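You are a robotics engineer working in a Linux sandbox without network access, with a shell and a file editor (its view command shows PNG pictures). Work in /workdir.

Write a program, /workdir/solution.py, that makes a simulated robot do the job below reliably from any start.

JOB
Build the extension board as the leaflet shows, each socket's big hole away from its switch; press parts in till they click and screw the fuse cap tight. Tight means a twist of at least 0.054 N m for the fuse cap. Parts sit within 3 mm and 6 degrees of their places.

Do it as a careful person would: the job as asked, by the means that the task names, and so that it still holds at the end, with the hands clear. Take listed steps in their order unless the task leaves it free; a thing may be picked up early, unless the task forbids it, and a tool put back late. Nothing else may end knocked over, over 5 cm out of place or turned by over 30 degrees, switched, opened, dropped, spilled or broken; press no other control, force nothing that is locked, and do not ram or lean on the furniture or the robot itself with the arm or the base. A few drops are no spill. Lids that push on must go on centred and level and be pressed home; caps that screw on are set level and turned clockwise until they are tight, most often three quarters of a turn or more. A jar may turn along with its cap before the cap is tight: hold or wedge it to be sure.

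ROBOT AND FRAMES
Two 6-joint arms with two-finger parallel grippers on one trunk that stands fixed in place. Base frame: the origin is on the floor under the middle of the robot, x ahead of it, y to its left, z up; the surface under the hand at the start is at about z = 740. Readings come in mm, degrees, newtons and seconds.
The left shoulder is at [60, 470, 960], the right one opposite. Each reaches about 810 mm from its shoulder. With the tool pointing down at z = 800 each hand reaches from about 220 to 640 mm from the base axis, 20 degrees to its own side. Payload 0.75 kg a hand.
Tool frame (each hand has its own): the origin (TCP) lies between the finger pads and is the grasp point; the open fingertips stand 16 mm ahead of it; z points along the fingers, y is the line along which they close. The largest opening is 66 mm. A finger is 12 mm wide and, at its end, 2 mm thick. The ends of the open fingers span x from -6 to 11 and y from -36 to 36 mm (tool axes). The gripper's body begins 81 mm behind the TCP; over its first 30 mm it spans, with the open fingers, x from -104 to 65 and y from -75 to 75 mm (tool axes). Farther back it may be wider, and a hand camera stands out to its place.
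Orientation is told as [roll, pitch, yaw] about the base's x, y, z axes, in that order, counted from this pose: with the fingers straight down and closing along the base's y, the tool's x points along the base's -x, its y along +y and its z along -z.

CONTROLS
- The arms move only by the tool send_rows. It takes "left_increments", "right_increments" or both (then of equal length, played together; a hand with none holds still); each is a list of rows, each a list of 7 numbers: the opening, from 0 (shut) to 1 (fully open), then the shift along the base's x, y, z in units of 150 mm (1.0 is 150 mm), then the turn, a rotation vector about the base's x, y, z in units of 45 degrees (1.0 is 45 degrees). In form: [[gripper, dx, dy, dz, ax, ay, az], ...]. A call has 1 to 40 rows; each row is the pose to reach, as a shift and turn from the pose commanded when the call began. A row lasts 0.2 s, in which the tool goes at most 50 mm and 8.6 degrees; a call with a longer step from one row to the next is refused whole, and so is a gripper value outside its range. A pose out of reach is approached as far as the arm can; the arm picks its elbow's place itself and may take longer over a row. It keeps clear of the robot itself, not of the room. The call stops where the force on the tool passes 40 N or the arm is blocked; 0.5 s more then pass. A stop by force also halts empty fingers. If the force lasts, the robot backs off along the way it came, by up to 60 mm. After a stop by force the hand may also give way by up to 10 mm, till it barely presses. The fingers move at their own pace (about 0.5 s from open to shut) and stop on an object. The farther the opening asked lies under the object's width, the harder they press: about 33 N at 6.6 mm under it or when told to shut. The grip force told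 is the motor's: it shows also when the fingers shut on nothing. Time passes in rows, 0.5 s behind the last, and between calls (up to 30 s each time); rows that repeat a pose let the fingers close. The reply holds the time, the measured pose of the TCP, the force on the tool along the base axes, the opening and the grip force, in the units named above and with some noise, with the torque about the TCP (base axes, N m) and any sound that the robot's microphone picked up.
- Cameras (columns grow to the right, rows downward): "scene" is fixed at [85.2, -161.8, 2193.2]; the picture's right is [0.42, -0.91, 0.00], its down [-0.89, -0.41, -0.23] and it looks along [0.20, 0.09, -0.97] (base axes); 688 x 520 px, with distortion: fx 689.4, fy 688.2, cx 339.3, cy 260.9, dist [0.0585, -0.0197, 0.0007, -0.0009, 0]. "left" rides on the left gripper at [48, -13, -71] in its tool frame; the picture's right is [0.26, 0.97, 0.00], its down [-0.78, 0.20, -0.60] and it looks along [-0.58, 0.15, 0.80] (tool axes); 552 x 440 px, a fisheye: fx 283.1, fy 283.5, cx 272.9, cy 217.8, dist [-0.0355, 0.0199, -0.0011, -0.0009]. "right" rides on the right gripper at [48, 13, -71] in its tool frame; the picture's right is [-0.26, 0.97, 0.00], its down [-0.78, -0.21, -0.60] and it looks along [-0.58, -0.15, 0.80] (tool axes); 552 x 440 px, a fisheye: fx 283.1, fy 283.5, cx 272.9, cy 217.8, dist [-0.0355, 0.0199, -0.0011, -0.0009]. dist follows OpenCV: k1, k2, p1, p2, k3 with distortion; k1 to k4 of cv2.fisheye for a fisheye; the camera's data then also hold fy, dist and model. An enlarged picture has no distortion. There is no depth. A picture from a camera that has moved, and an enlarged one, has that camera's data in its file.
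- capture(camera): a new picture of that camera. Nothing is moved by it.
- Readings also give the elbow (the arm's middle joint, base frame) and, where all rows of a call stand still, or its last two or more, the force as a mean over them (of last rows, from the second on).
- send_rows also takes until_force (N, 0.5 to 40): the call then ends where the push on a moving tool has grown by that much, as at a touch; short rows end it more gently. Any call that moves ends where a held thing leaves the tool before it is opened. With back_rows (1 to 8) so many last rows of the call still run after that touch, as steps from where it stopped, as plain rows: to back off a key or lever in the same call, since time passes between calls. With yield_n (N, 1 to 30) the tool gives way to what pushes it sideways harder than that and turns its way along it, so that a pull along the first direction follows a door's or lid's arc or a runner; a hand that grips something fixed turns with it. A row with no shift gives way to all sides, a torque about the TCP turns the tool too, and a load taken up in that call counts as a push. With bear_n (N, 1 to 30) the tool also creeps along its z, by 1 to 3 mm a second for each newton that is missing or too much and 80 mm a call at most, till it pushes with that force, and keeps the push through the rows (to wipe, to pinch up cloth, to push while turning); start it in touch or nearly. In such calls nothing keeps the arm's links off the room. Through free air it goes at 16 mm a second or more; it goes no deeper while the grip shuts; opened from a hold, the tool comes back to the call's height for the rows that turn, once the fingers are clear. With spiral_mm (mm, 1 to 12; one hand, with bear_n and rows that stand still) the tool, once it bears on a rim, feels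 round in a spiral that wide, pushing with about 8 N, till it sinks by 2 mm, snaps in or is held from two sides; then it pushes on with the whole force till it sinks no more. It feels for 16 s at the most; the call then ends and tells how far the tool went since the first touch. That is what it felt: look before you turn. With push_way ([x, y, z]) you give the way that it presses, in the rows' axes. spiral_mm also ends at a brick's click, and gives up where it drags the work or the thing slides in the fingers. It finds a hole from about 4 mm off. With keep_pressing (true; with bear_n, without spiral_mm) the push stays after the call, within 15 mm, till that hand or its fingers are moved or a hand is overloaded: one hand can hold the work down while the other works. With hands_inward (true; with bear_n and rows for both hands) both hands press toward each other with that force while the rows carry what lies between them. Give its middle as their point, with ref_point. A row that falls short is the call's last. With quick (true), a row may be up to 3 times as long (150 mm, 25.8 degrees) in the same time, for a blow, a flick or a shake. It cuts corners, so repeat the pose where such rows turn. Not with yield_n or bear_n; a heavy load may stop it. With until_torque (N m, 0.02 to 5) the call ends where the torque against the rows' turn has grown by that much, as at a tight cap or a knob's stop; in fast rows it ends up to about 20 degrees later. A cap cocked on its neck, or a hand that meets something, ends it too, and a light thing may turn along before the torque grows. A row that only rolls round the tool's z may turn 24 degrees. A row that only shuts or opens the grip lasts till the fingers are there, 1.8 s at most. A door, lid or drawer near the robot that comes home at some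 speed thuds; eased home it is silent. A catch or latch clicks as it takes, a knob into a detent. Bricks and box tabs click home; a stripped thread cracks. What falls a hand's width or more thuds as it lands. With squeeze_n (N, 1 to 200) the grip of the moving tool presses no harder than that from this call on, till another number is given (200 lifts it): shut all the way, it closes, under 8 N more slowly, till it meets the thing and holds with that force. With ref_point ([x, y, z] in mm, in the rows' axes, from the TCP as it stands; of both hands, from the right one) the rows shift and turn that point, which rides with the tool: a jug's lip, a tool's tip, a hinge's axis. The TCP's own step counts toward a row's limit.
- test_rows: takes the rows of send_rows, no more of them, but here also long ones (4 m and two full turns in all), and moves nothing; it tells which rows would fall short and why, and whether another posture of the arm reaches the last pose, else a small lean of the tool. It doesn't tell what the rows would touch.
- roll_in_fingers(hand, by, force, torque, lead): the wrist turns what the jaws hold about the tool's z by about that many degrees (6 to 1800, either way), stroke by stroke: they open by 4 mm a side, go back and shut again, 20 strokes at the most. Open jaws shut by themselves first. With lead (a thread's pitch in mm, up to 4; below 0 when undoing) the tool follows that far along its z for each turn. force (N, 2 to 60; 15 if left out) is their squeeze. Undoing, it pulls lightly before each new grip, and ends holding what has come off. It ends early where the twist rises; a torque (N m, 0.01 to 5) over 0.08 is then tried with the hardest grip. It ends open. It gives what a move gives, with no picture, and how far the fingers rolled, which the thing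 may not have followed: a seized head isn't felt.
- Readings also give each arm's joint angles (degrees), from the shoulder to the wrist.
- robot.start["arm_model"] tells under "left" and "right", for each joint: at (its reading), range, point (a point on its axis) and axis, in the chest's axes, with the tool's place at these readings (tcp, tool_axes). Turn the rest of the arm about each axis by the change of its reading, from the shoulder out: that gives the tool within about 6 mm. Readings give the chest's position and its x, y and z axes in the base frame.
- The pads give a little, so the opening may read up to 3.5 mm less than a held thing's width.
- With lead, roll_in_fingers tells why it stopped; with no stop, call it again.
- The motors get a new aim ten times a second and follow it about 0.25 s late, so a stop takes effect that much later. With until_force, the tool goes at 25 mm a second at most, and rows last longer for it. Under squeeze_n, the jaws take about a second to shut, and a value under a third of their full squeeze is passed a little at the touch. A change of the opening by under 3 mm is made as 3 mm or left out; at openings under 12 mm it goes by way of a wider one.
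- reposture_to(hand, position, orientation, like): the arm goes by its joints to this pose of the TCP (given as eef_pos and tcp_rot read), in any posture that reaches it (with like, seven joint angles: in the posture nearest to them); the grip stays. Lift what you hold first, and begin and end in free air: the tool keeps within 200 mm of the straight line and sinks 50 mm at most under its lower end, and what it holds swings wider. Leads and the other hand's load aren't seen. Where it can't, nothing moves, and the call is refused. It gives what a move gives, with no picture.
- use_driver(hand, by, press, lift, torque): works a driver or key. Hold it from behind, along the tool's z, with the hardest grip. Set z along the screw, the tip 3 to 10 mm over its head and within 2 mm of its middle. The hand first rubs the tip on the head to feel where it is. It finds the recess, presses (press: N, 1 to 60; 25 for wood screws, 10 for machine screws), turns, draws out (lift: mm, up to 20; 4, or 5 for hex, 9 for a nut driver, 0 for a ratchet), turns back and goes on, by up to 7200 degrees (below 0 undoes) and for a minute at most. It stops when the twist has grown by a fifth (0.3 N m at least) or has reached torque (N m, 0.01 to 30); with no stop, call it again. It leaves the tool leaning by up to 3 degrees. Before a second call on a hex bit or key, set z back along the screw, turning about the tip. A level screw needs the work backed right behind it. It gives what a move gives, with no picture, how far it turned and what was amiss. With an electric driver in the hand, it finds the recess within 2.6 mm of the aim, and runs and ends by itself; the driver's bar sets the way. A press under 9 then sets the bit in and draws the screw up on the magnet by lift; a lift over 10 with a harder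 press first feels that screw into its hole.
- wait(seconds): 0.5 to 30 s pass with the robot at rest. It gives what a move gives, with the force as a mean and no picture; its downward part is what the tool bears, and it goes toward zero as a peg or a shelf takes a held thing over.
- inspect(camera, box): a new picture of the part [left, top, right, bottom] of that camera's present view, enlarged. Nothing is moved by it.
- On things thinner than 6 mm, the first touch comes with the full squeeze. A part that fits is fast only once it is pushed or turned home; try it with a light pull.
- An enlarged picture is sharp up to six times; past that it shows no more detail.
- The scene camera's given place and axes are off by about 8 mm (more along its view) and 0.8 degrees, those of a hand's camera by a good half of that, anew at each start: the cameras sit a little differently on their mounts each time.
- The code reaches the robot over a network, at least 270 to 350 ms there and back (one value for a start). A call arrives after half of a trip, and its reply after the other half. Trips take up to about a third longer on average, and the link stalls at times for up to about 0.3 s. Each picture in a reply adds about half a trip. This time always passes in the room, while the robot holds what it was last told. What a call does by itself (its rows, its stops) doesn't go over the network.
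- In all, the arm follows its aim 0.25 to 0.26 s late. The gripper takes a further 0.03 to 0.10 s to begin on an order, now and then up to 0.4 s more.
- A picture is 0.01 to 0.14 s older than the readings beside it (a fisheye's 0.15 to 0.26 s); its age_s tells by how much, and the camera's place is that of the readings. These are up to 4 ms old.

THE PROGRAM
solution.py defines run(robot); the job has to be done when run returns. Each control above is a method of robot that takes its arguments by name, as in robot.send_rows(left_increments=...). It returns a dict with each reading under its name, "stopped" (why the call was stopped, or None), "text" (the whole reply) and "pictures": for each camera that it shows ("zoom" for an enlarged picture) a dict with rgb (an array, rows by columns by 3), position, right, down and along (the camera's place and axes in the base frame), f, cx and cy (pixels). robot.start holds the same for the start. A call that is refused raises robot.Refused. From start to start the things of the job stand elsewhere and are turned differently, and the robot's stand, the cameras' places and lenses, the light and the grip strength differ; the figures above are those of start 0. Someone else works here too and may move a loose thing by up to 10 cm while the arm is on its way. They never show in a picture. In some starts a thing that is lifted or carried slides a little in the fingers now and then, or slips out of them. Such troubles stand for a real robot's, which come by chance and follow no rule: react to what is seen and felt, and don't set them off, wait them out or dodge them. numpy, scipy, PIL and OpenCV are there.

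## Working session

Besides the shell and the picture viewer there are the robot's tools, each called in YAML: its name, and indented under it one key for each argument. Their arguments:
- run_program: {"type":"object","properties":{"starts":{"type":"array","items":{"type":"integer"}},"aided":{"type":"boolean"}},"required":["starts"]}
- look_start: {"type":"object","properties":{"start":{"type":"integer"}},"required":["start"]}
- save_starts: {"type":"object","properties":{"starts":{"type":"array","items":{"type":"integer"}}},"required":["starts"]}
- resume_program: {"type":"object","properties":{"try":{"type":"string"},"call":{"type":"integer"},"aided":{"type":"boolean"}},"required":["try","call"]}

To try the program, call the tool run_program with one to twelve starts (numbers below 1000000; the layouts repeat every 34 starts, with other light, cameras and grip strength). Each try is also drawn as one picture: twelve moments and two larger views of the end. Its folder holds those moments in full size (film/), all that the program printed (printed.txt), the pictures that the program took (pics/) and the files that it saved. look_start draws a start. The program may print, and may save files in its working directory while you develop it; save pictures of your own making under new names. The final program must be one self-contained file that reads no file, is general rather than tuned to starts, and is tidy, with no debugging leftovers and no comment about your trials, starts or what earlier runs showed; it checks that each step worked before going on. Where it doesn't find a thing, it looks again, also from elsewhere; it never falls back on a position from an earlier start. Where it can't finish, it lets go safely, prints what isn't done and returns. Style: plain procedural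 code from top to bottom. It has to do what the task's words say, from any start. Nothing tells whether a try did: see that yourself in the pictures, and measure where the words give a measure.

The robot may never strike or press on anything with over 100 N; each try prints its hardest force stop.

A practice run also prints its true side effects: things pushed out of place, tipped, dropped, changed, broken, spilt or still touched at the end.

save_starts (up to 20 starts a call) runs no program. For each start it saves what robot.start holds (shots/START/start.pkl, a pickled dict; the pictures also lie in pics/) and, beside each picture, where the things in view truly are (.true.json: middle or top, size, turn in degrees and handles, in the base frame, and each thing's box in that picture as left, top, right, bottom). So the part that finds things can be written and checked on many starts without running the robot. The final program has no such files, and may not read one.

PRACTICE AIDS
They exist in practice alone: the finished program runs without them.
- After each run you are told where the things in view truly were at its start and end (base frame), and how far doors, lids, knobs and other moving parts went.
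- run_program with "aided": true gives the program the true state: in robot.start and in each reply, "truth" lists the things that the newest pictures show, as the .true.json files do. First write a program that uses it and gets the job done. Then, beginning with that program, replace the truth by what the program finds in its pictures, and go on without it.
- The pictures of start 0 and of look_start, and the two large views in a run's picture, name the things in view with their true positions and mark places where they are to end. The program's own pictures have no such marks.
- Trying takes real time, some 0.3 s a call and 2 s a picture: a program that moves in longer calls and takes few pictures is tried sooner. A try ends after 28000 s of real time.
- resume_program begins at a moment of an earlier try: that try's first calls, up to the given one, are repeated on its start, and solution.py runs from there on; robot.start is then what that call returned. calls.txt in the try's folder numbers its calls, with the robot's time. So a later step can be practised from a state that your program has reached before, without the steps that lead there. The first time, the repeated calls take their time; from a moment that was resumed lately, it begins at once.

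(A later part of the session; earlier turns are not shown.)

View /workdir/v/m1.jpg

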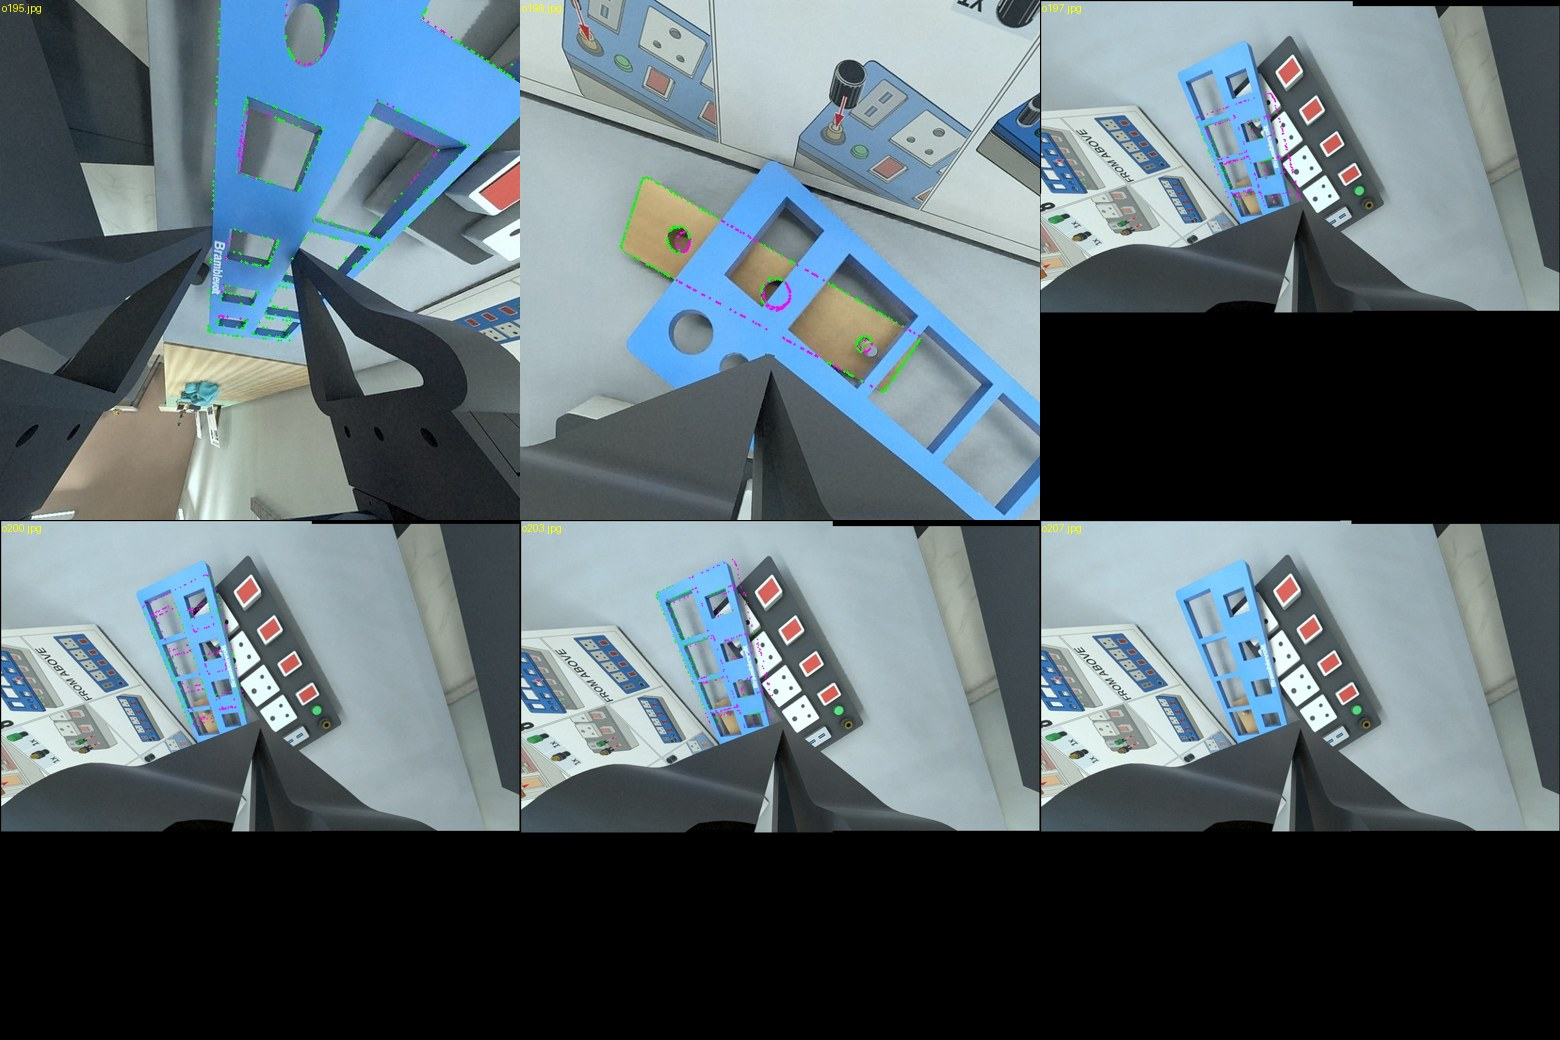

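View /workdir/v/m2.jpg

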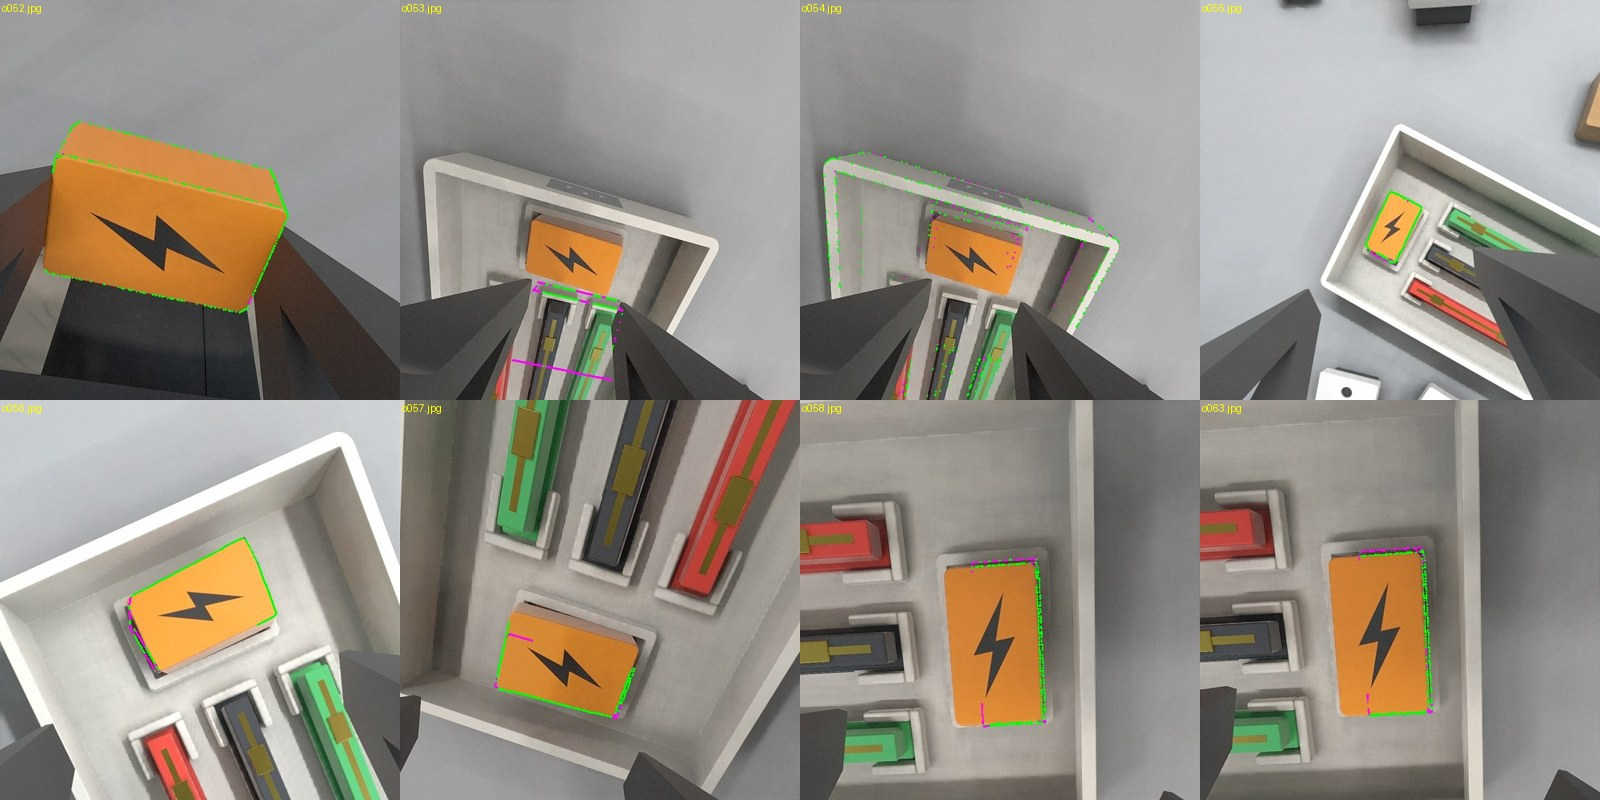

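View /workdir/v/m3.jpg

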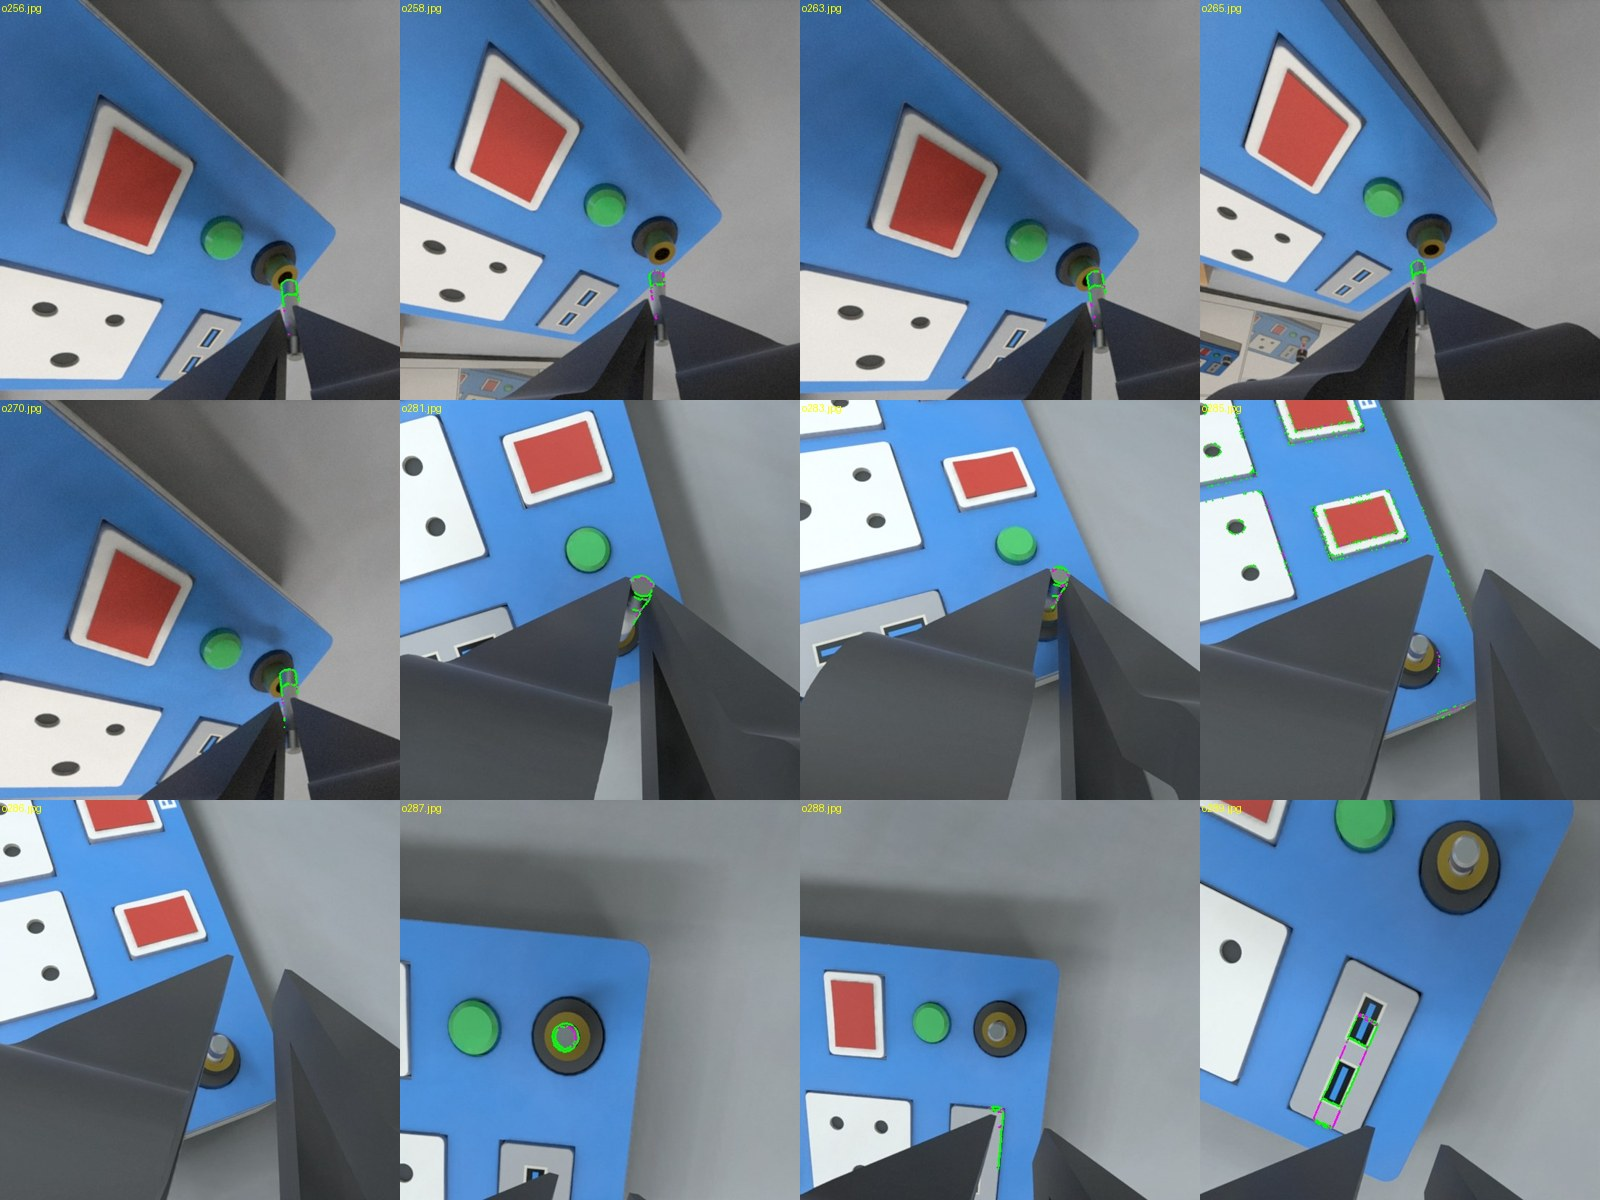

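```bash
cd /workdir; cat src/80_inserting.py
```

```text
# ---------------------------------------------------------------- putting parts in
# A part is tilted so that one corner of its foot dips into the hole, with room to spare. The corner is
# then moved against the hole's walls, and the part is righted as it goes down along them. The frame and
# the cover are guided over too short a way for that, so they are lined up closely and lowered level.

STEPS = [(name, at(20, y, 6)) for name, (y, _) in RAIL_PLACES.items()]
STEPS += [("surge guard", at(-108, 0, 6)), ("frame", at(0, 0, 29)), ("charger", at(-106, 24, 24))]
STEPS += [("socket", at(x, 24, 24)) for x in COLUMNS] + [("switch", at(x, -30, 24)) for x in COLUMNS]
STEPS += [("holder", at(-113, -30, 24)), ("lamp", at(-86, -30, 24)), ("cover", at(0, 0, 40))]
STEPS += [("fuse", at(-113, -30, 40)), ("cap", at(-113, -30, 52))]
# Each kind's foot: its size and its tilts along x and y; the room that its corner is given; and how far
# under the rim it lies when dipped, when fully worked in and when seated. The cap goes over its neck, so
# its foot is that neck and its room lies outward.
FEET = {kind: dict(zip(("size", "tilts", "spare", "dip", "depth", "guide"), map(np.array, values)))
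        for kinds, *values in (
            (RAIL_PLACES, (200, 12), (2.3, 23), (4.5, 2.8), 4.3, 8, 7),
            (["surge guard"], (24, 40), (17, 10), 2.8, 3.8, 6, 5.5),
            (["frame"], (260, 104), (0, 0), 0, 0, 4.5, 5),
            (["charger"], (18, 40), (24, 11), 2.8, 4.7, 13, 16),
            (["socket"], (36, 40), (12, 11), 2.8, 4.7, 13, 16),
            (["switch"], (18, 25), (24, 18), 2.8, 4.5, 13, 16),
            (["holder"], (14, 14), (24, 24), 2.0, 3.6, 13, 16),
            (["lamp"], (10, 10), (24, 24), 1.8, 3.0, 13, 16),
            (["cover"], (240, 93), (0, 0), 0, 0, 3.5, 12),
            (["fuse"], (6, 6), (24, 24), 1.2, 2.2, 13, 20),
            (["cap"], (13, 13), (10, 10), -1.2, 1.6, 4, 8))
        for kind in kinds}


def look_at_board(world, arm, picture, place, doubt, but=None):
    T = world["board"]["pose"]
    others = [fingers(arm)] + ([(MODELS[arm["held"]["kind"]], held_pose(arm))] if arm["held"] else [])
    others += [(MODELS[but["kind"]], but["pose"])] if but else []
    covariance = about(T, apply(T, place[:3, 3]), (doubt, doubt, 1.0), (0.3, 0.3, doubt / 3))
    fit = locate(picture, board_model(world, but), T, covariance, others)
    trace("board", fit and round(fit["score"], 2), fit and twist_to(T @ place, fit["pose"] @ place), picture=picture, fits=[fit])
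    if not fit or fit["score"] < 0.3:
        raise Setback("the board isn't where it was")
    move_board(world, fit["pose"])


def line_up(world, arm, place, doubt):
    """Finds both the held part and the board in a picture."""
    kind = arm["held"]["kind"]
    low, high = bounds(kind)
    rim = frame_points(low[0] - 45, high[0] + 45, low[1] - 45, high[1] + 45, FEET[kind]["guide"], 30)
    picture = hand_picture(world, arm, np.vstack([surroundings(kind, held_pose(arm), 6),
                                                  apply(world["board"]["pose"] @ place, rim)]))
    look_in_hand(arm, picture, [(board_model(world), world["board"]["pose"])])
    look_at_board(world, arm, picture, place, doubt)


def hover_over(world, arm, place):
    """Lines the held part up from above its place. A long part hides too much, so it is held aside for that."""
    kind, board = arm["held"]["kind"], world["board"]["pose"]
    above = raised(board @ place @ inv(arm["in hand"]), HOVER + release_height(kind))
    if kind in LONG:
        shifts = np.array(list(itertools.product(range(-120, 121, 40), range(-120, 121, 40), (10, 40, 70))))
        tools, rim = shifted(above, shifts), frame_points(-134, 134, -56, 56, 34, 10)
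        fine = (leeway(joints_for(arm, tools)) > 3) & (clearances(relief(world)[2:], tools, hand_points(arm))[0] > 20)
        merits = np.sqrt(share_in_sight(arm, tools, apply(board, rim[np.abs(rim[:, 0]) > 90])))
        merits += 2 * fine - np.linalg.norm(shifts, axis=1) / 800
        trace("aside", shifts[merits.argmax()], merits.max())
        travel(world, arm, joints_for(arm, tools[merits.argmax()] if fine.any() else above))
        line_up(world, arm, place, 4)
    travel(world, arm, joints_for(arm, above))
    if kind not in LONG:
        line_up(world, arm, place, 4)


def corners_of(kind):
    """The ways in which the foot of a part can lead: toward its corners, or all round."""
    if kind in ROUND:
        return rz(np.arange(0, 360, 45))[:, :2, 0]
    return np.array([(1, 1), (-1, 1), (-1, -1), (1, -1)])


def dipped(kind, corner, sideways, depth, tilt):
    """The pose, from its seat, of a tilted part whose corner lies so far beyond its place and under the rim."""
    foot = FEET[kind]
    angles, point = foot["tilts"] * corner * tilt, np.r_[corner * foot["size"] / 2, 0]
    shift = np.r_[corner * sideways, foot["guide"] - depth]
    return pose(rot((-angles[1], angles[0], 0)), point + shift) @ pose(p=-point)


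def tilted_poses(kind, corners):
    """For each corner, the poses from its seat in which a part leans most on its way in."""
    return np.array([[dipped(kind, corner, 0, 4, tilt) for tilt in ((1, 1), (kind not in LONG, 1))]
                     for corner in corners])


def best_corner(world, arm, place, tried):
    """The corner with which the hand has most room, and that rather pushes the board back than away.

    Where the arm can't tilt the part fully, the corner is halved, and with it the tilt.
    """
    kind, seat = arm["held"]["kind"], world["board"]["pose"] @ place
    maps, corners = relief(world), np.vstack([corners_of(kind), corners_of(kind) / 2])
    tools = seat @ tilted_poses(kind, corners) @ inv(arm["in hand"])
    room, tools = leeway(joints_for(arm, tools)).min(1), tools[:, 0]
    q, final = joints_for(arm, tools), joints_for(arm, seat @ inv(arm["in hand"]))
    tips = clearances(maps[:1], tools, opened(TIP_POINTS, arm["opening"]))[0]
    points = np.vstack([opened(ROOT_POINTS, arm["opening"]), BODY_POINTS])
    body = clearances(maps[1:2], tools, points)[0]
    drift = seat[:2, :2].T @ (world["board"]["pose"] - world["home"])[:2, 3]
    eye = apply(tools, arm["camera"][None, :3, 3])[:, 0] - tools[:, :3, 3]
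    costs = (np.abs(q - final).max(1) / 15 + np.maximum(8 - room, 0) * 3 + np.maximum(1 - tips, 0)
             + np.maximum(6 - body, 0) * 3 + 50 * near_stand(arm, q, points)
             + corners @ (drift * FEET[kind]["spare"]) / 25 + np.repeat((0, 18), len(corners) // 2)
             + np.maximum(0.65 - eye[:, 2] / np.linalg.norm(eye, axis=1), 0) * 12
             + [2 * sum(np.array_equal(corner, other) for other in tried) for corner in corners])
    trace("corners", costs, room.round(), tips.round(), body.round())
    if room[costs.argmin()] < 0:
        raise Setback(f"the arm can't tilt the {kind} into its place")
    return corners[costs.argmin()]


def height_left(world, arm, place):
    """How far the highest corner of the held part's foot stands above its seat."""
    foot = level(rectangle(*FEET[arm["held"]["kind"]]["size"]), 0)
    return apply(inv(world["board"]["pose"] @ place) @ held_pose(arm), foot)[:, 2].max()


def lower_in(world, arm, place):
    """Takes the held plate level down into its place, from where it has come to rest just above it."""
    foot = FEET[arm["held"]["kind"]]

    def tool(depth):
        return raised(world["board"]["pose"] @ place, foot["guide"] - depth) @ inv(arm["in hand"])

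    glide(world, arm, tool(-9), 15)
    line_up(world, arm, place, 2)
    arrive(world, arm, tool(-3.5), apply(arm["in hand"], [(-100, 0, 0), (100, 0, 0)]), 0.7)
    trace("above", off(world, arm, place))
    sink(world, arm, tool(foot["depth"]), arm["in hand"][:3, 3])
    trace("lowered", off(world, arm, place))


def work_in(world, arm, place, corner):
    """Takes the held part from above its hole down into it, with this corner leading."""
    kind = arm["held"]["kind"]
    size, _, spare, dip, depth, guide = FEET[kind].values()
    long, over_fuse = kind in LONG, 13 * (kind == "cap")
    entry = -0.45 if kind in ROUND else -1

    def tool(sideways, depth, tilt):
        seat = world["board"]["pose"] @ place
        return seat @ dipped(kind, corner, sideways * spare, depth, tilt) @ inv(arm["in hand"])

    glide(world, arm, tool(entry, -8 - over_fuse, 1), 15)
    if not long:
        line_up(world, arm, place, 2)
    point = apply(arm["in hand"], np.r_[corner * size / 2, 0])
    arrive(world, arm, tool(entry, -3 - over_fuse, 1), np.array([point, arm["in hand"][:3, 3]]), 1.0)
    trace("above", corner, cstate(world, arm, place, corner))
    sink(world, arm, tool(entry, dip, 1), point)
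    trace("dipped", cstate(world, arm, place, corner), arm["force"])
    # A stage: sideways in x and y (in spares), depth, tilt along x and y, push along x and y, and its rows.
    # The board gives way to the push, so the part keeps on moving to stay in touch with the walls.
    righted = min(depth, 2 * dip + 1)
    stages = [(entry, entry, dip, 1, 1, 0, 0, 0)]
    if long:
        stages += [(0.6, -1, dip + 0.5, 1, 1, 1, 0, 4), (0.9, -1, dip + 0.5, 0, 1, 1, 0, 4)]
    stages += [(1.0 if long else 0.7, 0.7, dip + 1, not long, 1, 1, 1, 4),
               (1.1 if long else 0.9, 1.0, (dip + 1 + righted) / 2, (not long) / 2, 0.5, 1, 1, 4),
               (1.2, 1.2, righted, 0, 0, 1, 1, 4), (0, 0, depth, 0, 0, 0, 0, 3)]
    for a, b in zip(stages, stages[1:]):
        rows = np.linspace(a, b, b[-1] + 1)[1:]
        tools = np.array([tool(row[:2], row[2], row[3:5]) for row in rows])
        path = joints_for(arm, tools)
        pushes = (rows[:, 5:7] * corner * np.copysign(0.4, spare)) @ (world["board"]["pose"] @ place)[:3, :2].T
        strains = [strain(arm, q, apply(true_pose(arm, q), point), push) for q, push in zip(path, pushes)]
        follow(world, arm, path, strains)
        trace("stage", cstate(world, arm, place, corner), arm["force"])
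        if apply(tool_pose(arm), point)[2] - apply(tools[-1], point)[2] > 4.5:
            break
    relax(world, arm)


def has_entered(world, arm, place):
    """True if the held part is seen over its seat, with all of its foot under the rim."""
    line_up(world, arm, place, 3)
    kind = arm["held"]["kind"]
    least = 1 if kind == "cap" else min(0.4 * min(FEET[kind]["depth"], FEET[kind]["guide"]), 3)
    trace("in?", round(height_left(world, arm, place), 1), off(world, arm, place))
    return (FEET[kind]["guide"] - height_left(world, arm, place) > least
            and norm((held_pose(arm) - world["board"]["pose"] @ place)[:2, 3]) < 3.5)


def lift_out(world, arm):
    """Lifts the held part off its place. False if the board comes along; both are then set down again."""
    kind, low, board = arm["held"]["kind"], true_pose(arm, arm["target"]), world["board"]["pose"]
    carried = inv(tool_pose(arm)) @ board
    rise(world, arm, 8 + FEET[kind]["guide"] + 13 * (kind == "cap"))
    picture = hand_picture(world, arm, surroundings(kind, held_pose(arm), 45))
    others = [fingers(arm), (MODELS[kind], held_pose(arm))]
    spot = held_pose(arm)[:3, 3]
    fits = [locate(picture, board_model(world), T, about(T, spot, 2, 1.5), others)
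            for T in (board, tool_pose(arm) @ carried)]
    scores = np.array([fit["score"] if fit else 0 for fit in fits]) - (0, 0.1)
    trace("lifted", scores, picture=picture, fits=fits)
    if scores.max() < 0.3 or apply(fits[scores.argmax()]["pose"] @ inv(board), spot)[2] < spot[2] + 6:
        return True
    glide(world, arm, low, 4)
    relax(world, arm)
    return False


def press(world, arm, point, forces):
    """Pushes down at a point, harder each time, till something clicks."""
    push, before, clicks = strain(arm, arm["target"], point, -UP), 0, arm["clicks"]
    for force in forces:
        ramp = np.r_[np.linspace(before, force, 5)[1:], force]
        reply, before = follow(world, arm, [arm["target"]] * 5, np.outer(ramp, push), pressing=True), force
        trace("press", force, twist_to(true_pose(arm, arm["target"]), tool_pose(arm)), arm["force"])
        if arm["clicks"] > clicks or reply["stopped"]:
            break
    follow(world, arm, [arm["target"]] * 2, pressing=True)


def come_over(world, spot, opening, but=None):
    """Takes the better placed hand over a spot of the board. Gives its arm and its pose with the fingertips there."""
    maps, point, arms = relief(world), apply(world["board"]["pose"], spot), list(world["arms"].values())
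    tools = pose(ATTITUDES, point - ATTITUDES @ FINGERTIP)
    costs = [tool_costs(arm, maps, raised(tools, 6), np.full(len(tools), opening), True) for arm in arms]
    costs = costs + opening * np.abs(tools[:, 2, 1])
    if not np.isfinite(costs.min()):
        raise Setback("no hand can get at the board")
    arm, T = arms[costs.min(1).argmin()], tools[costs.min(0).argmin()]
    park(world, but=arm)
    arm["grip"] = opening
    travel(world, arm, joints_for(arm, raised(T, 40)))
    picture = hand_picture(world, arm, box_corners(point - 70, point + (70, 70, 0)))
    look_at_board(world, arm, picture, pose(p=spot), 4, but)
    return arm, shifted(T, apply(world["board"]["pose"], spot) - point)


def press_with_fingertips(world, thing, offset):
    """Presses on a part, this far along it from its middle, with shut fingers."""
    kind = thing["kind"]
    arm, T = come_over(world, apply(thing["place"], (offset, -7 * (kind in PLATES), bounds(kind)[1][2])), 0, thing)
    clicks = arm["clicks"]
    arrive(world, arm, raised(T, 4 + thing["height"]), FINGERTIP[None], 1.2)
    glide(world, arm, T, 3)
    forces = (8,) if kind == "fuse" else (12, 20) if kind in RAIL_PLACES else (12, 20, 27, 34, 41, 48)
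    press(world, arm, apply(T, FINGERTIP), forces)
    thing["clicked"] = arm["clicks"] > clicks
    rise(world, arm)
    return arm


def look_at_seat(world, arm, thing):
    """Notes how high a part that was let go stands above its seat. Outside its hole it is loose again."""
    kind, place, guide = thing["kind"], thing["place"], FEET[thing["kind"]]["guide"]
    if kind in LONG:
        sights = [world["board"]["pose"][:3, :3] @ rx(slant) @ -UP for slant in (40, -40)]
        arm = bring_camera(world, surroundings(kind, thing["pose"], 0), 230, sights) or arm
    picture = hand_picture(world, arm, surroundings(kind, thing["pose"], 35))
    look_at_board(world, arm, picture, place, 4, thing)
    others = [fingers(arm), (board_model(world, thing), world["board"]["pose"])]
    swing = min(12, 600 / np.ptp(bounds(kind), axis=0).max())
    inside, outside = (locate(picture, MODELS[kind], raised(thing["pose"], height), covariance, others, good=0.9)
                       for height, covariance in ((1, spread((0.3, 0.3, guide / 3), (1, 1, swing / 12))),
                                                  (guide, spread((5, 5, 2), swing))))
    scores = [fit["score"] if fit else 0 for fit in (inside, outside)]
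    trace("seat", kind, np.array(scores), [twist_to(np.eye(4), inv(thing["pose"]) @ fit["pose"]) for fit in (inside, outside) if fit], picture=picture, fits=[inside])
    if max(scores) < 0.4:
        thing.update(state="gone", pose=raised(thing["pose"], guide), propped=True)
        raise Setback(f"the {kind} isn't at its place")
    T = outside["pose"] if scores[1] > scores[0] + (0.25 if kind in RAIL_PLACES else 0.1) else inside["pose"]
    thing["height"] = apply(inv(thing["pose"]) @ T, level(rectangle(*FEET[kind]["size"]), 0))[:, 2].max()
    if thing["height"] > (4 if kind in RAIL_PLACES else guide - 1):
        thing.update(state="loose", pose=T, propped=True)
        raise Setback(f"the {kind} lies outside its place")


def is_home(world, arm, thing):
    """The rails and the fuse only rest in their seats; all other parts click."""
    if thing["clicked"]:
        return True
    look_at_seat(world, arm, thing)
    return thing["kind"] in (*RAIL_PLACES, "fuse") and thing["height"] < (4 if thing["kind"] == "fuse" else 2)


def release_height(kind):
    """How far above its seat a part is let go, where the fingers can't follow it all the way."""
    return float(FEET[kind]["guide"] - FEET[kind]["depth"] + 1.5) if kind in ("cover", "fuse", "cap") else 0.0


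def insert(world, arm, place):
    """Brings the held part into its place, presses it as far as the grip allows, and lets it go.

    After two misses it is aimed a little to one side, and to another one each time.
    """
    thing, clicks = arm["held"], arm["clicks"]
    kind, tried = thing["kind"], thing.setdefault("tried", [])
    park(world, but=arm)
    for attempt in range(5):
        hover_over(world, arm, place)
        slide = twist_to(inv(arm["grasp"]), arm["in hand"])
        if kind not in ("fuse", *RAIL_PLACES) and (norm(slide[3:]) > 10 or slide[2] > 3 or norm(slide[:3]) > 6):
            raise Setback(f"the {kind} has slid in the fingers")
        if not attempt: checkpoint(world, "above%d" % world["step"])
        aim = shifted(place, 1.2 * (len(tried) > 1) * rz(137 * len(tried))[:, 0])
        tried.append(None if kind in PLATES else best_corner(world, arm, place, tried))
        if kind in PLATES:
            lower_in(world, arm, aim)
        else:
            work_in(world, arm, aim, tried[-1])
        if has_entered(world, arm, place) or not lift_out(world, arm):
            break
    else:
        raise Setback(f"the {kind} doesn't go in")
    trace("TRIES", kind, attempt + 1)
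    if kind == "cap":
        turn_cap(world, arm, clear_turn(world, arm, arm["target"])[1])
    elif not release_height(kind) and arm["clicks"] == clicks:
        glide(world, arm, raised(true_pose(arm, arm["target"]), -max(height_left(world, arm, place) - 1, 0)), 3)
        if arm["clicks"] == clicks:
            press(world, arm, apply(world["board"]["pose"] @ place, middle(kind)),
                  (12,) if kind in RAIL_PLACES else (12, 20, 27))
    thing.update(state="seated", place=place, pose=world["board"]["pose"] @ place, height=0.0,
                 clicked=arm["clicks"] > clicks)
    let_go(world, arm, 9 if kind == "cap" else 2.5)
    thing["clicked"] = arm["clicks"] > clicks
    rise(world, arm)
    return thing
```

```bash
cd /workdir; cat src/40_looking.py src/50_clearance.py src/55_moving.py
```

```text
# ---------------------------------------------------------------- pictures

def make_picture(rgb, f, centre, T):
    return {"rgb": rgb, "f": f, "centre": np.asarray(centre, float), "pose": T,
            "smooth": cv2.GaussianBlur(rgb.astype(np.float32), (0, 0), 1.0)}


def enlarge(world, camera, lens, points, largest):
    """Enlarged pictures that hold these points (camera frame), each of so many pixels' width at most."""
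    points = points[points[:, 2] > NEAR]
    if not len(points):
        return []
    slopes = points[:, :2] / points[:, 2:]
    radius = np.linalg.norm(slopes, axis=1, keepdims=True) + 1e-9
    if camera == "scene":
        slopes = slopes * (1 + lens["dist"][0] * np.minimum(radius, 1) ** 2)
    else:
        slopes = slopes * np.arctan(radius) / radius
    pixels = slopes * lens["f"] + (lens["cx"], lens["cy"])
    size = np.array(lens["rgb"].shape[1::-1])
    low, high = np.maximum(pixels.min(0), 0), np.minimum(pixels.max(0), size)
    if (high - low < 12).any():
        return []
    xs, ys = (np.linspace(a, b - 12, int((b - a) / largest) + 2).astype(int).tolist() for a, b in zip(low, high))
    zooms = [world["robot"].inspect(camera=camera, box=[x0, y0, x1 + 12, y1 + 12])["pictures"]["zoom"]
             for x0, x1 in zip(xs, xs[1:]) for y0, y1 in zip(ys, ys[1:])]
    return [make_picture(zoom["rgb"], zoom["f"], (zoom["cx"] - 0.5, zoom["cy"] - 0.5), given_pose(zoom))
            for zoom in zooms]


def lens_matrix(picture):
    (cx, cy), f = picture["centre"], picture["f"]
    return np.array([[f, 0, cx], [0, f, cy], [0, 0, 1]]) @ picture["pose"][:3, :3].T


def joined(pictures, view, size):
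    """Pictures that were taken from one place, as another view from there of this width and height."""
    total, weight = np.zeros((*size[::-1], 3), np.float32), np.zeros(size[::-1], np.float32)
    for picture in pictures:
        H = lens_matrix(view) @ np.linalg.inv(lens_matrix(picture))
        inner = np.pad(np.ones(np.array(picture["rgb"].shape[:2]) - 4, np.uint8), 2)
        share = cv2.warpPerspective(cv2.distanceTransform(inner, cv2.DIST_L1, 3) ** 2, H, size.tolist())
        total += cv2.warpPerspective(picture["rgb"], H, size.tolist()) * share[..., None]
        weight += share
    view = make_picture((total / (weight[..., None] + 1e-6)).astype(np.uint8), view["f"], view["centre"], view["pose"])
    return {**view, "covered": weight > 0.5}


def panorama(pictures):
    """Joins enlarged parts of one camera's view."""
    slopes = np.vstack([([(0, 0), picture["rgb"].shape[1::-1]] - picture["centre"]) / picture["f"]
                        for picture in pictures])
    slopes = np.clip(slopes, -1.7, 1.7)
    f = min(max(picture["f"] for picture in pictures), 1150 / np.ptp(slopes, axis=0).max())
    view = {"f": f, "centre": -slopes.min(0) * f, "pose": pictures[-1]["pose"]}
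    return joined(pictures, view, (np.ptp(slopes, axis=0) * f).astype(int))


def hand_picture(world, arm, points, largest=330):
    pictures = enlarge(world, arm["hand"], arm["lens"], apply(inv(tool_pose(arm) @ arm["camera"]), points), largest)
    if not pictures:
        raise Setback(f"the {arm['hand']} camera doesn't look at the work")
    picture = panorama(pictures) if len(pictures) > 1 else pictures[0]
    read, given = forward(arm["hand"], arm["joints"]), shifted(picture["pose"], -arm["camera shift"])
    creep = (given - read @ arm["camera"])[:3, 3]
    arm["joints"] = backward(arm["hand"], shifted(read, creep))
    picture["mounted"] = inv(forward(arm["hand"], arm["joints"])) @ given
    picture["pose"] = tool_pose(arm) @ arm["lens error"] @ picture["mounted"]
    return picture


def fingers(arm):
    """The fingers as a thing that hides others."""
    return solid(finger_faces(arm["opening"])), tool_pose(arm)


def surroundings(kind, T, margin):
    low, high = bounds(kind)
    return apply(T, box_corners(low - margin, high + margin))


def box_corners(low, high):
    return np.array([(x, y, z) for x in (low[0], high[0]) for y in (low[1], high[1]) for z in (low[2], high[2])])


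def top_view(pictures, low, high):
    """Joins pictures that were taken from one place into a view straight down, a pixel to a mm of table."""
    eye = pictures[0]["pose"][:3, 3]
    view = {"f": eye[2] - TABLE, "centre": (np.array(high) - eye[:2])[::-1],
            "pose": pose(np.array([[0, -1, 0], [-1, 0, 0], [0, 0, -1.0]]), eye)}
    return joined(pictures, view, np.subtract(high, low).astype(int)[::-1])


WORK_LOW, WORK_HIGH = (150, -580), (810, 800)


def scene_tiles(world):
    lens, tiles = world["robot"].start["pictures"]["scene"], []
    xs, ys = np.linspace(WORK_LOW[0], WORK_HIGH[0], 3), np.linspace(WORK_LOW[1], WORK_HIGH[1], 5)
    for x0, x1 in zip(xs, xs[1:]):
        for y0, y1 in zip(ys, ys[1:]):
            corners = box_corners((x0 - 10, y0 - 10, TABLE), (x1 + 10, y1 + 10, TABLE))
            tiles += enlarge(world, "scene", lens, apply(inv(given_pose(lens)), corners), 1000)
    return tiles


# ---------------------------------------------------------------- keeping clear of things
# The room is a map of heights with cells of 1 mm. What clears it stays clear when raised.

MAP_LOW, MAP_SIZE = np.array([100, -720]), np.array([820, 1600])
MARGINS, TIGHT_MARGINS = (2, 5, 10), (1, 2, 6)
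OVERHEAD = {"f": 1e6, "centre": np.zeros(2),
            "pose": pose(np.array([[0, 1, 0], [1, 0, 0], [0, 0, -1.0]]), (*MAP_LOW, TABLE + 1e6))}


def frame_points(x0, x1, y0, y1, z, spacing):
    """Points along the sides of a level rectangle."""
    corners = level(rectangle(x1 - x0, y1 - y0, (x0 + x1) / 2, (y0 + y1) / 2), z)
    return np.vstack([np.linspace(a, b, int(norm(b - a) / spacing) + 1, endpoint=False)
                      for a, b in zip(corners, np.roll(corners, 1, 0))])


def finger_points(heights, spacing):
    """Points on both fingers when they are shut."""
    half = np.vstack([frame_points(*(np.interp(-z, -FINGER[:, 0], FINGER[:, k]) for k in (1, 2, 3, 4)), z, spacing)
                      for z in heights]) + (0, 0.01, 0)
    return np.vstack([half, half * (1, -1, 1)])


FINGERTIP = np.array([2.8, 0, 16])
TIP_POINTS = finger_points((16, 12, 8, 3, -3, -9, -14), 7)
ROOT_POINTS = finger_points((-24, -35, -50, -65), 20)
BODY_POINTS = np.vstack([frame_points(*section, 18) for section in (
    (-35, 30, -75, 75, -81), (-35, 30, -75, 75, -115), (30, 66, -34, 34, -70), (30, 66, -34, 34, -97),
    (-104, -70, -23, 23, -88), (-117, -70, -23, 23, -108), (-110, -60, -23, 23, -135),
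    (-40, 40, -40, 40, -160), (-40, 40, -45, 45, -210))])


def opened(points, opening):
    return points + np.sign(points[:, 1:2]) * (0, opening / 2, 0)


def room_heights(world):
    """The table, the robot's stand, the wall and the leaflet."""
    x, y = np.ogrid[:MAP_SIZE[0], :MAP_SIZE[1]]
    x, y = x + MAP_LOW[0], y + MAP_LOW[1]
    heights = np.full(MAP_SIZE, TABLE, np.float32)
    stand = np.mean([apply(arm["foot"], SHOULDERS[hand]) for hand, arm in world["arms"].items()], 0)
    heights[(x < stand[0] + 118) & (np.abs(y - stand[1]) < 620)] = 834
    heights[np.hypot(x - stand[0], np.abs(y - stand[1]) - 470) < 115] = 940
    foot = world["leaflet"]
    behind, along = ((x - foot[0, 3]) * foot[0, k] + (y - foot[1, 3]) * foot[1, k] for k in (0, 1))
    sheet = (behind > -6) & (np.abs(along) < LEAFLET_WIDTH / 2 + 15)
    heights[sheet] = TABLE + np.minimum((behind[sheet] + 10) / np.tan(27 * DEG), 280)
    heights[:, y[0] > world["wall"]] = 2000
    return heights


def relief(world, without=()):
    """The heights of the room and its things, grown sideways by each of the margins."""
    things = [(MODELS[thing["kind"]], thing["pose"]) for thing in world["things"]
              if thing["state"] in STANDING and not any(thing is other for other in without)]
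    nearness = draw(OVERHEAD, things, (0, 0, *MAP_SIZE[::-1]))[0].astype(float)
    heights = np.maximum(world["room"], TABLE + 1e6 - 1 / np.maximum(nearness, 1e-9)).astype(np.float32)
    maps = []
    for step in np.diff((0, *world.get("margins", MARGINS))):
        heights = cv2.dilate(heights, cv2.getStructuringElement(cv2.MORPH_ELLIPSE, (2 * int(step) + 1,) * 2))
        maps.append(heights)
    return maps


def clearances(maps, poses, points):
    """For each map and each pose, how high the lowest of these points stays above the map."""
    gaps = np.zeros((len(maps), len(poses)), np.float32)
    points = points.T.astype(np.float32)
    for first in range(0, len(poses), 2000):
        T = poses[first:first + 2000].astype(np.float32)
        x, y, z = (T[:, k, :3] @ points + T[:, k, 3:] for k in range(3))
        cells = (np.clip((x + np.float32(0.5 - MAP_LOW[0])).astype(np.int32), 0, MAP_SIZE[0] - 1) * MAP_SIZE[1]
                 + np.clip((y + np.float32(0.5 - MAP_LOW[1])).astype(np.int32), 0, MAP_SIZE[1] - 1))
        for k, heights in enumerate(maps):
            gaps[k, first:first + 2000] = (z - heights.take(cells)).min(1)
    return gaps


def near_stand(arm, q, points, margin=0):
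    """True where the robot, by its own reckoning, would not let these points come so near to its stand."""
    X = apply(forward(arm["hand"], q), points)
    return ((X[..., 0] < 183 + margin) & (X[..., 2] < 840 + margin)).any(-1)


def hand_points(arm):
    """Points on the whole hand and on what it holds."""
    points = [opened(TIP_POINTS, arm["opening"]), opened(ROOT_POINTS, arm["opening"]), BODY_POINTS]
    if arm["held"]:
        low, high = bounds(arm["held"]["kind"])
        points += [apply(arm["in hand"], frame_points(low[0], high[0], low[1], high[1], z, 12))
                   for z in (low[2], high[2])]
    return np.vstack(points)


# ---------------------------------------------------------------- moving

PARKED = {hand: backward(hand, pose(rz(-side * 97) @ DOWN, (30, side * 235, 1010)))
          for hand, side in zip(HANDS, (1, -1))}
ASIDE = {hand: backward(hand, pose(rz(side * 20) @ DOWN, (330, side * 520, 1050)))
         for hand, side in zip(HANDS, (1, -1))}
HOVER, HANDS_APART = 50.0, 80.0
MOST_BIAS = np.array([0.5, 0.6, 0.9, 1.0, 1.0, 1.0])


def follow(world, arm, path, extra=0.0, pressing=False, **options):
    """Takes the joints through a path, leading each by its friction; extra is added to the aims."""
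    aims = []
    for q in path:
        arm["way"] = np.clip(arm["way"] + (q - arm["target"]) / 0.1, -1, 1)
        arm["target"] = q
        aims.append(q + lag(q, arm["way"]) + arm["bias"])
    reply = play(world, arm, np.array(aims) + extra, **options)
    if arm["held"] and (arm["opening"] < arm["held width"] / 2 or "left the tool" in reply["text"]):
        thing = arm["held"]
        thing["pose"], thing["state"], arm["held"] = held_pose(arm), "dropped", None
        raise Setback(f"the {thing['kind']} has slipped out of the fingers")
    if (reply["stopped"] or "out of reach" in reply["text"]) and not pressing:
        raise Setback(f"the {arm['hand']} arm was stopped: {reply['stopped'] or 'out of reach'}")
    return reply


def take_bearings(world, arm):
    """After a stop the commanded pose is only roughly known. This settles it; the hand must be in free air."""
    if arm["unsure"]:
        with contextlib.suppress(world["robot"].Refused):
            reposture(world, arm, np.clip(arm["joints"] + lag(arm["joints"], 0), LOWEST, HIGHEST))


def resample(arm, corners, step, ease=0):
    """Joint angles along a path with corners, about so many mm apart, the first and last steps shorter."""
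    lengths = [0]
    for a, b in zip(corners, corners[1:]):
        tips = apply(true_pose(arm, np.linspace(a, b, 9)), np.zeros((1, 3)))[:, 0]
        turned = max(norm(twist_to(true_pose(arm, a), true_pose(arm, b))[3:]), 0.7 * np.abs(b - a).max())
        lengths.append(lengths[-1] + max(np.linalg.norm(np.diff(tips, axis=0), axis=1).sum(), 6 * turned, 0.01))
    count = int(np.ceil(lengths[-1] / step)) + ease
    speeds = np.minimum(np.minimum(np.arange(count) + 1, count - np.arange(count)), ease + 1)
    stations = np.cumsum(speeds) / speeds.sum() * lengths[-1]
    return np.stack([np.interp(stations, lengths, column) for column in np.array(corners).T], 1)


def drawn_in(arm, q, up, inward):
    T = shifted(true_pose(arm, q), UP * up - rz(q[0])[:, 0] * inward)
    wanted = joints_for(arm, T)
    wanted[3:] = q[3:] + np.clip(wrap(wanted[3:] - q[3:]), -20, 20)
    return np.clip(wanted, LOWEST + 2, HIGHEST - 2)


def travel(world, arm, goal):
    """Goes to joint angles by the lowest way round that keeps well clear of everything."""
    take_bearings(world, arm)
    maps, points, start = relief(world), hand_points(arm), arm["target"]
    routes = []
    for up, inward in ((0, 0), (30, 0), (70, 20), (120, 50), (90, 120), (170, 140), (150, 230)):
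        corners = [start, drawn_in(arm, start, up, inward), drawn_in(arm, goal, up, inward), goal]
        if inward > 40:
            corners[1:-1] = [drawn_in(arm, start, 40, 10), *corners[1:-1], drawn_in(arm, goal, 40, 10)]
        gaps = clearances(maps, true_pose(arm, resample(arm, corners, 8)), points)
        routes.append((np.sum(gaps[2] < 20) + 20 * np.sum(gaps[1] < 8), len(routes), corners))
        if routes[-1][0] == 0:
            break
    arm["bias"] = np.zeros(6)
    return follow(world, arm, resample(arm, min(routes)[2], 40, ease=2))


def straight(arm, T, step):
    """Joint angles along the straight line to a pose, with short steps at both ends."""
    start = true_pose(arm, arm["target"])
    twist = twist_to(start, T)
    count = int(np.ceil(max(norm(twist[:3]), 6 * norm(twist[3:])) / step)) + 2
    shares = (1 - np.cos(np.arange(1, count + 1) / count * np.pi)) / 2
    return np.clip(joints_for(arm, np.array([nudged(start, twist * share) for share in shares])), LOWEST, HIGHEST)


def glide(world, arm, T, step=10.0, **options):
    return follow(world, arm, straight(arm, T, step), **options)


def relax(world, arm):
    """Aims where the joints are, so that the hand no longer strains against what it touches."""
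    arm["target"], arm["way"] = arm["joints"], np.zeros(6)
    follow(world, arm, [arm["target"]], pressing=True)


def rise(world, arm, height=HOVER):
    T = raised(true_pose(arm, arm["target"]), height)
    if glide(world, arm, T, pressing=True)["stopped"]:
        glide(world, arm, T)
    take_bearings(world, arm)


def miss(arm, T, points):
    """How far these points of the tool lie to the side of where they would be at T."""
    return np.linalg.norm((apply(tool_pose(arm), points) - apply(T, points))[:, :2], axis=1).max()


def arrive(world, arm, T, points, tolerance):
    """Comes down onto a pose, each joint moving as it will in the descent, and learns what is amiss."""
    q = joints_for(arm, T)
    run_up = joints_for(arm, raised(T, 8)) - q
    run_up = np.where(run_up < 0, -1, 1) * np.maximum(np.abs(run_up), 0.4)
    for _ in range(5):
        follow(world, arm, q + run_up * np.array([1, 1, 1, 0.75, 0.5, 0.3, 0.15, 0.05, 0])[:, None])
        if miss(arm, T, points) < tolerance and abs(tool_pose(arm)[2, 3] - T[2, 3]) < 2 * tolerance:
            return True
        arm["bias"] = np.clip(arm["bias"] + 0.8 * (q - arm["joints"]), -MOST_BIAS, MOST_BIAS)
        tolerance *= 1.15
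    return False


def sink(world, arm, T, point):
    """Goes straight down till a point of the tool is as low as at T or is held up, and learns what is amiss."""
    for share in (0.75, 1, 1):
        aimed = true_pose(arm, arm["target"])
        left, allowed = (apply(P, point)[2] - apply(T, point)[2] for P in (tool_pose(arm), raised(aimed, 2.5)))
        step = min(left * share, allowed)
        if step < 0.6:
            break
        follow(world, arm, np.linspace(arm["target"], joints_for(arm, raised(aimed, -step)), int(step / 2) + 2)[1:])
    q = joints_for(arm, T)
    arm["bias"], arm["target"] = arm["bias"] + arm["target"] - q, q


def set_grip(world, arm, opening, **options):
    arm["grip"] = float(np.clip(opening, 0, FULL_OPENING))
    return follow(world, arm, [arm["target"]] * 3, **options)


def is_parked(arm):
    return norm(arm["target"] - PARKED[arm["hand"]]) < 10


def park(world, but=None):
    for hand, arm in world["arms"].items():
        if arm is not but and not is_parked(arm):
            travel(world, arm, PARKED[hand])


ATTITUDES = np.array([rz(way) @ ry(tilt) @ rz(roll - way) @ DOWN for tilt in (0, 15, 30, 45, 60)
                      for way in range(0, 360 if tilt else 1, 20) for roll in range(0, 360, 20)])


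def viewpoints(arm, maps, target, distance):
    """Joint angles from which the hand's camera sees a point past the fingers, and each one's line of sight."""
    eye = arm["camera"][:3, 3]
    sight = (np.array([0, 0, 90]) - eye) / norm((0, 0, 90) - eye)
    poses = pose(ATTITUDES, target - ATTITUDES @ (eye + sight * distance))
    q = joints_for(arm, poses)
    fine = np.flatnonzero((leeway(q) > 4) & (poses[:, 0, 3] - WRIST * poses[:, 0, 2] > 150))
    fine = fine[clearances(maps[2:], poses[fine], hand_points(arm))[0] > 25]
    return q[fine], ATTITUDES[fine] @ sight


def share_in_sight(arm, tools, points):
    """For each pose of the tool, the share of these points that neither fingers nor held part hide from its camera."""
    lens = {"f": 100, "centre": np.array([130, 90]), "pose": arm["camera"]}
    hiding = [(solid(finger_faces(arm["opening"])), np.eye(4))]
    hiding += [(MODELS[arm["held"]["kind"]], arm["in hand"])] if arm["held"] else []
    free = np.pad(draw(lens, hiding, (0, 0, 260, 180))[1] == 0, 1)
    pixels = np.clip(project(lens, apply(inv(tools), points))[0] + 1, 0, (261, 181)).astype(int)
    return free[pixels[..., 1], pixels[..., 0]].mean(1)


def bring_camera(world, points, distance, sights=(-UP,)):
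    """Brings an empty hand to where it sees these points, about along one of these lines; None if none can."""
    maps, choices = relief(world), []
    for arm in [arm for arm in world["arms"].values() if not arm["held"]]:
        for far in (distance, distance + 70):
            q, lines = viewpoints(arm, maps, np.mean(points, 0), far)
            costs = np.arccos(np.minimum((lines @ np.transpose(sights)).max(1), 1)) / DEG + (far - distance) / 4
            costs += 12 * is_parked(arm) - 60 * share_in_sight(arm, true_pose(arm, q), points)
            choices += [(costs.min(), arm, q[costs.argmin()])] if len(q) else []
    if not choices:
        return None
    _, arm, q = min(choices, key=lambda choice: choice[0])
    park(world, but=arm)
    travel(world, arm, q)
    return arm
```

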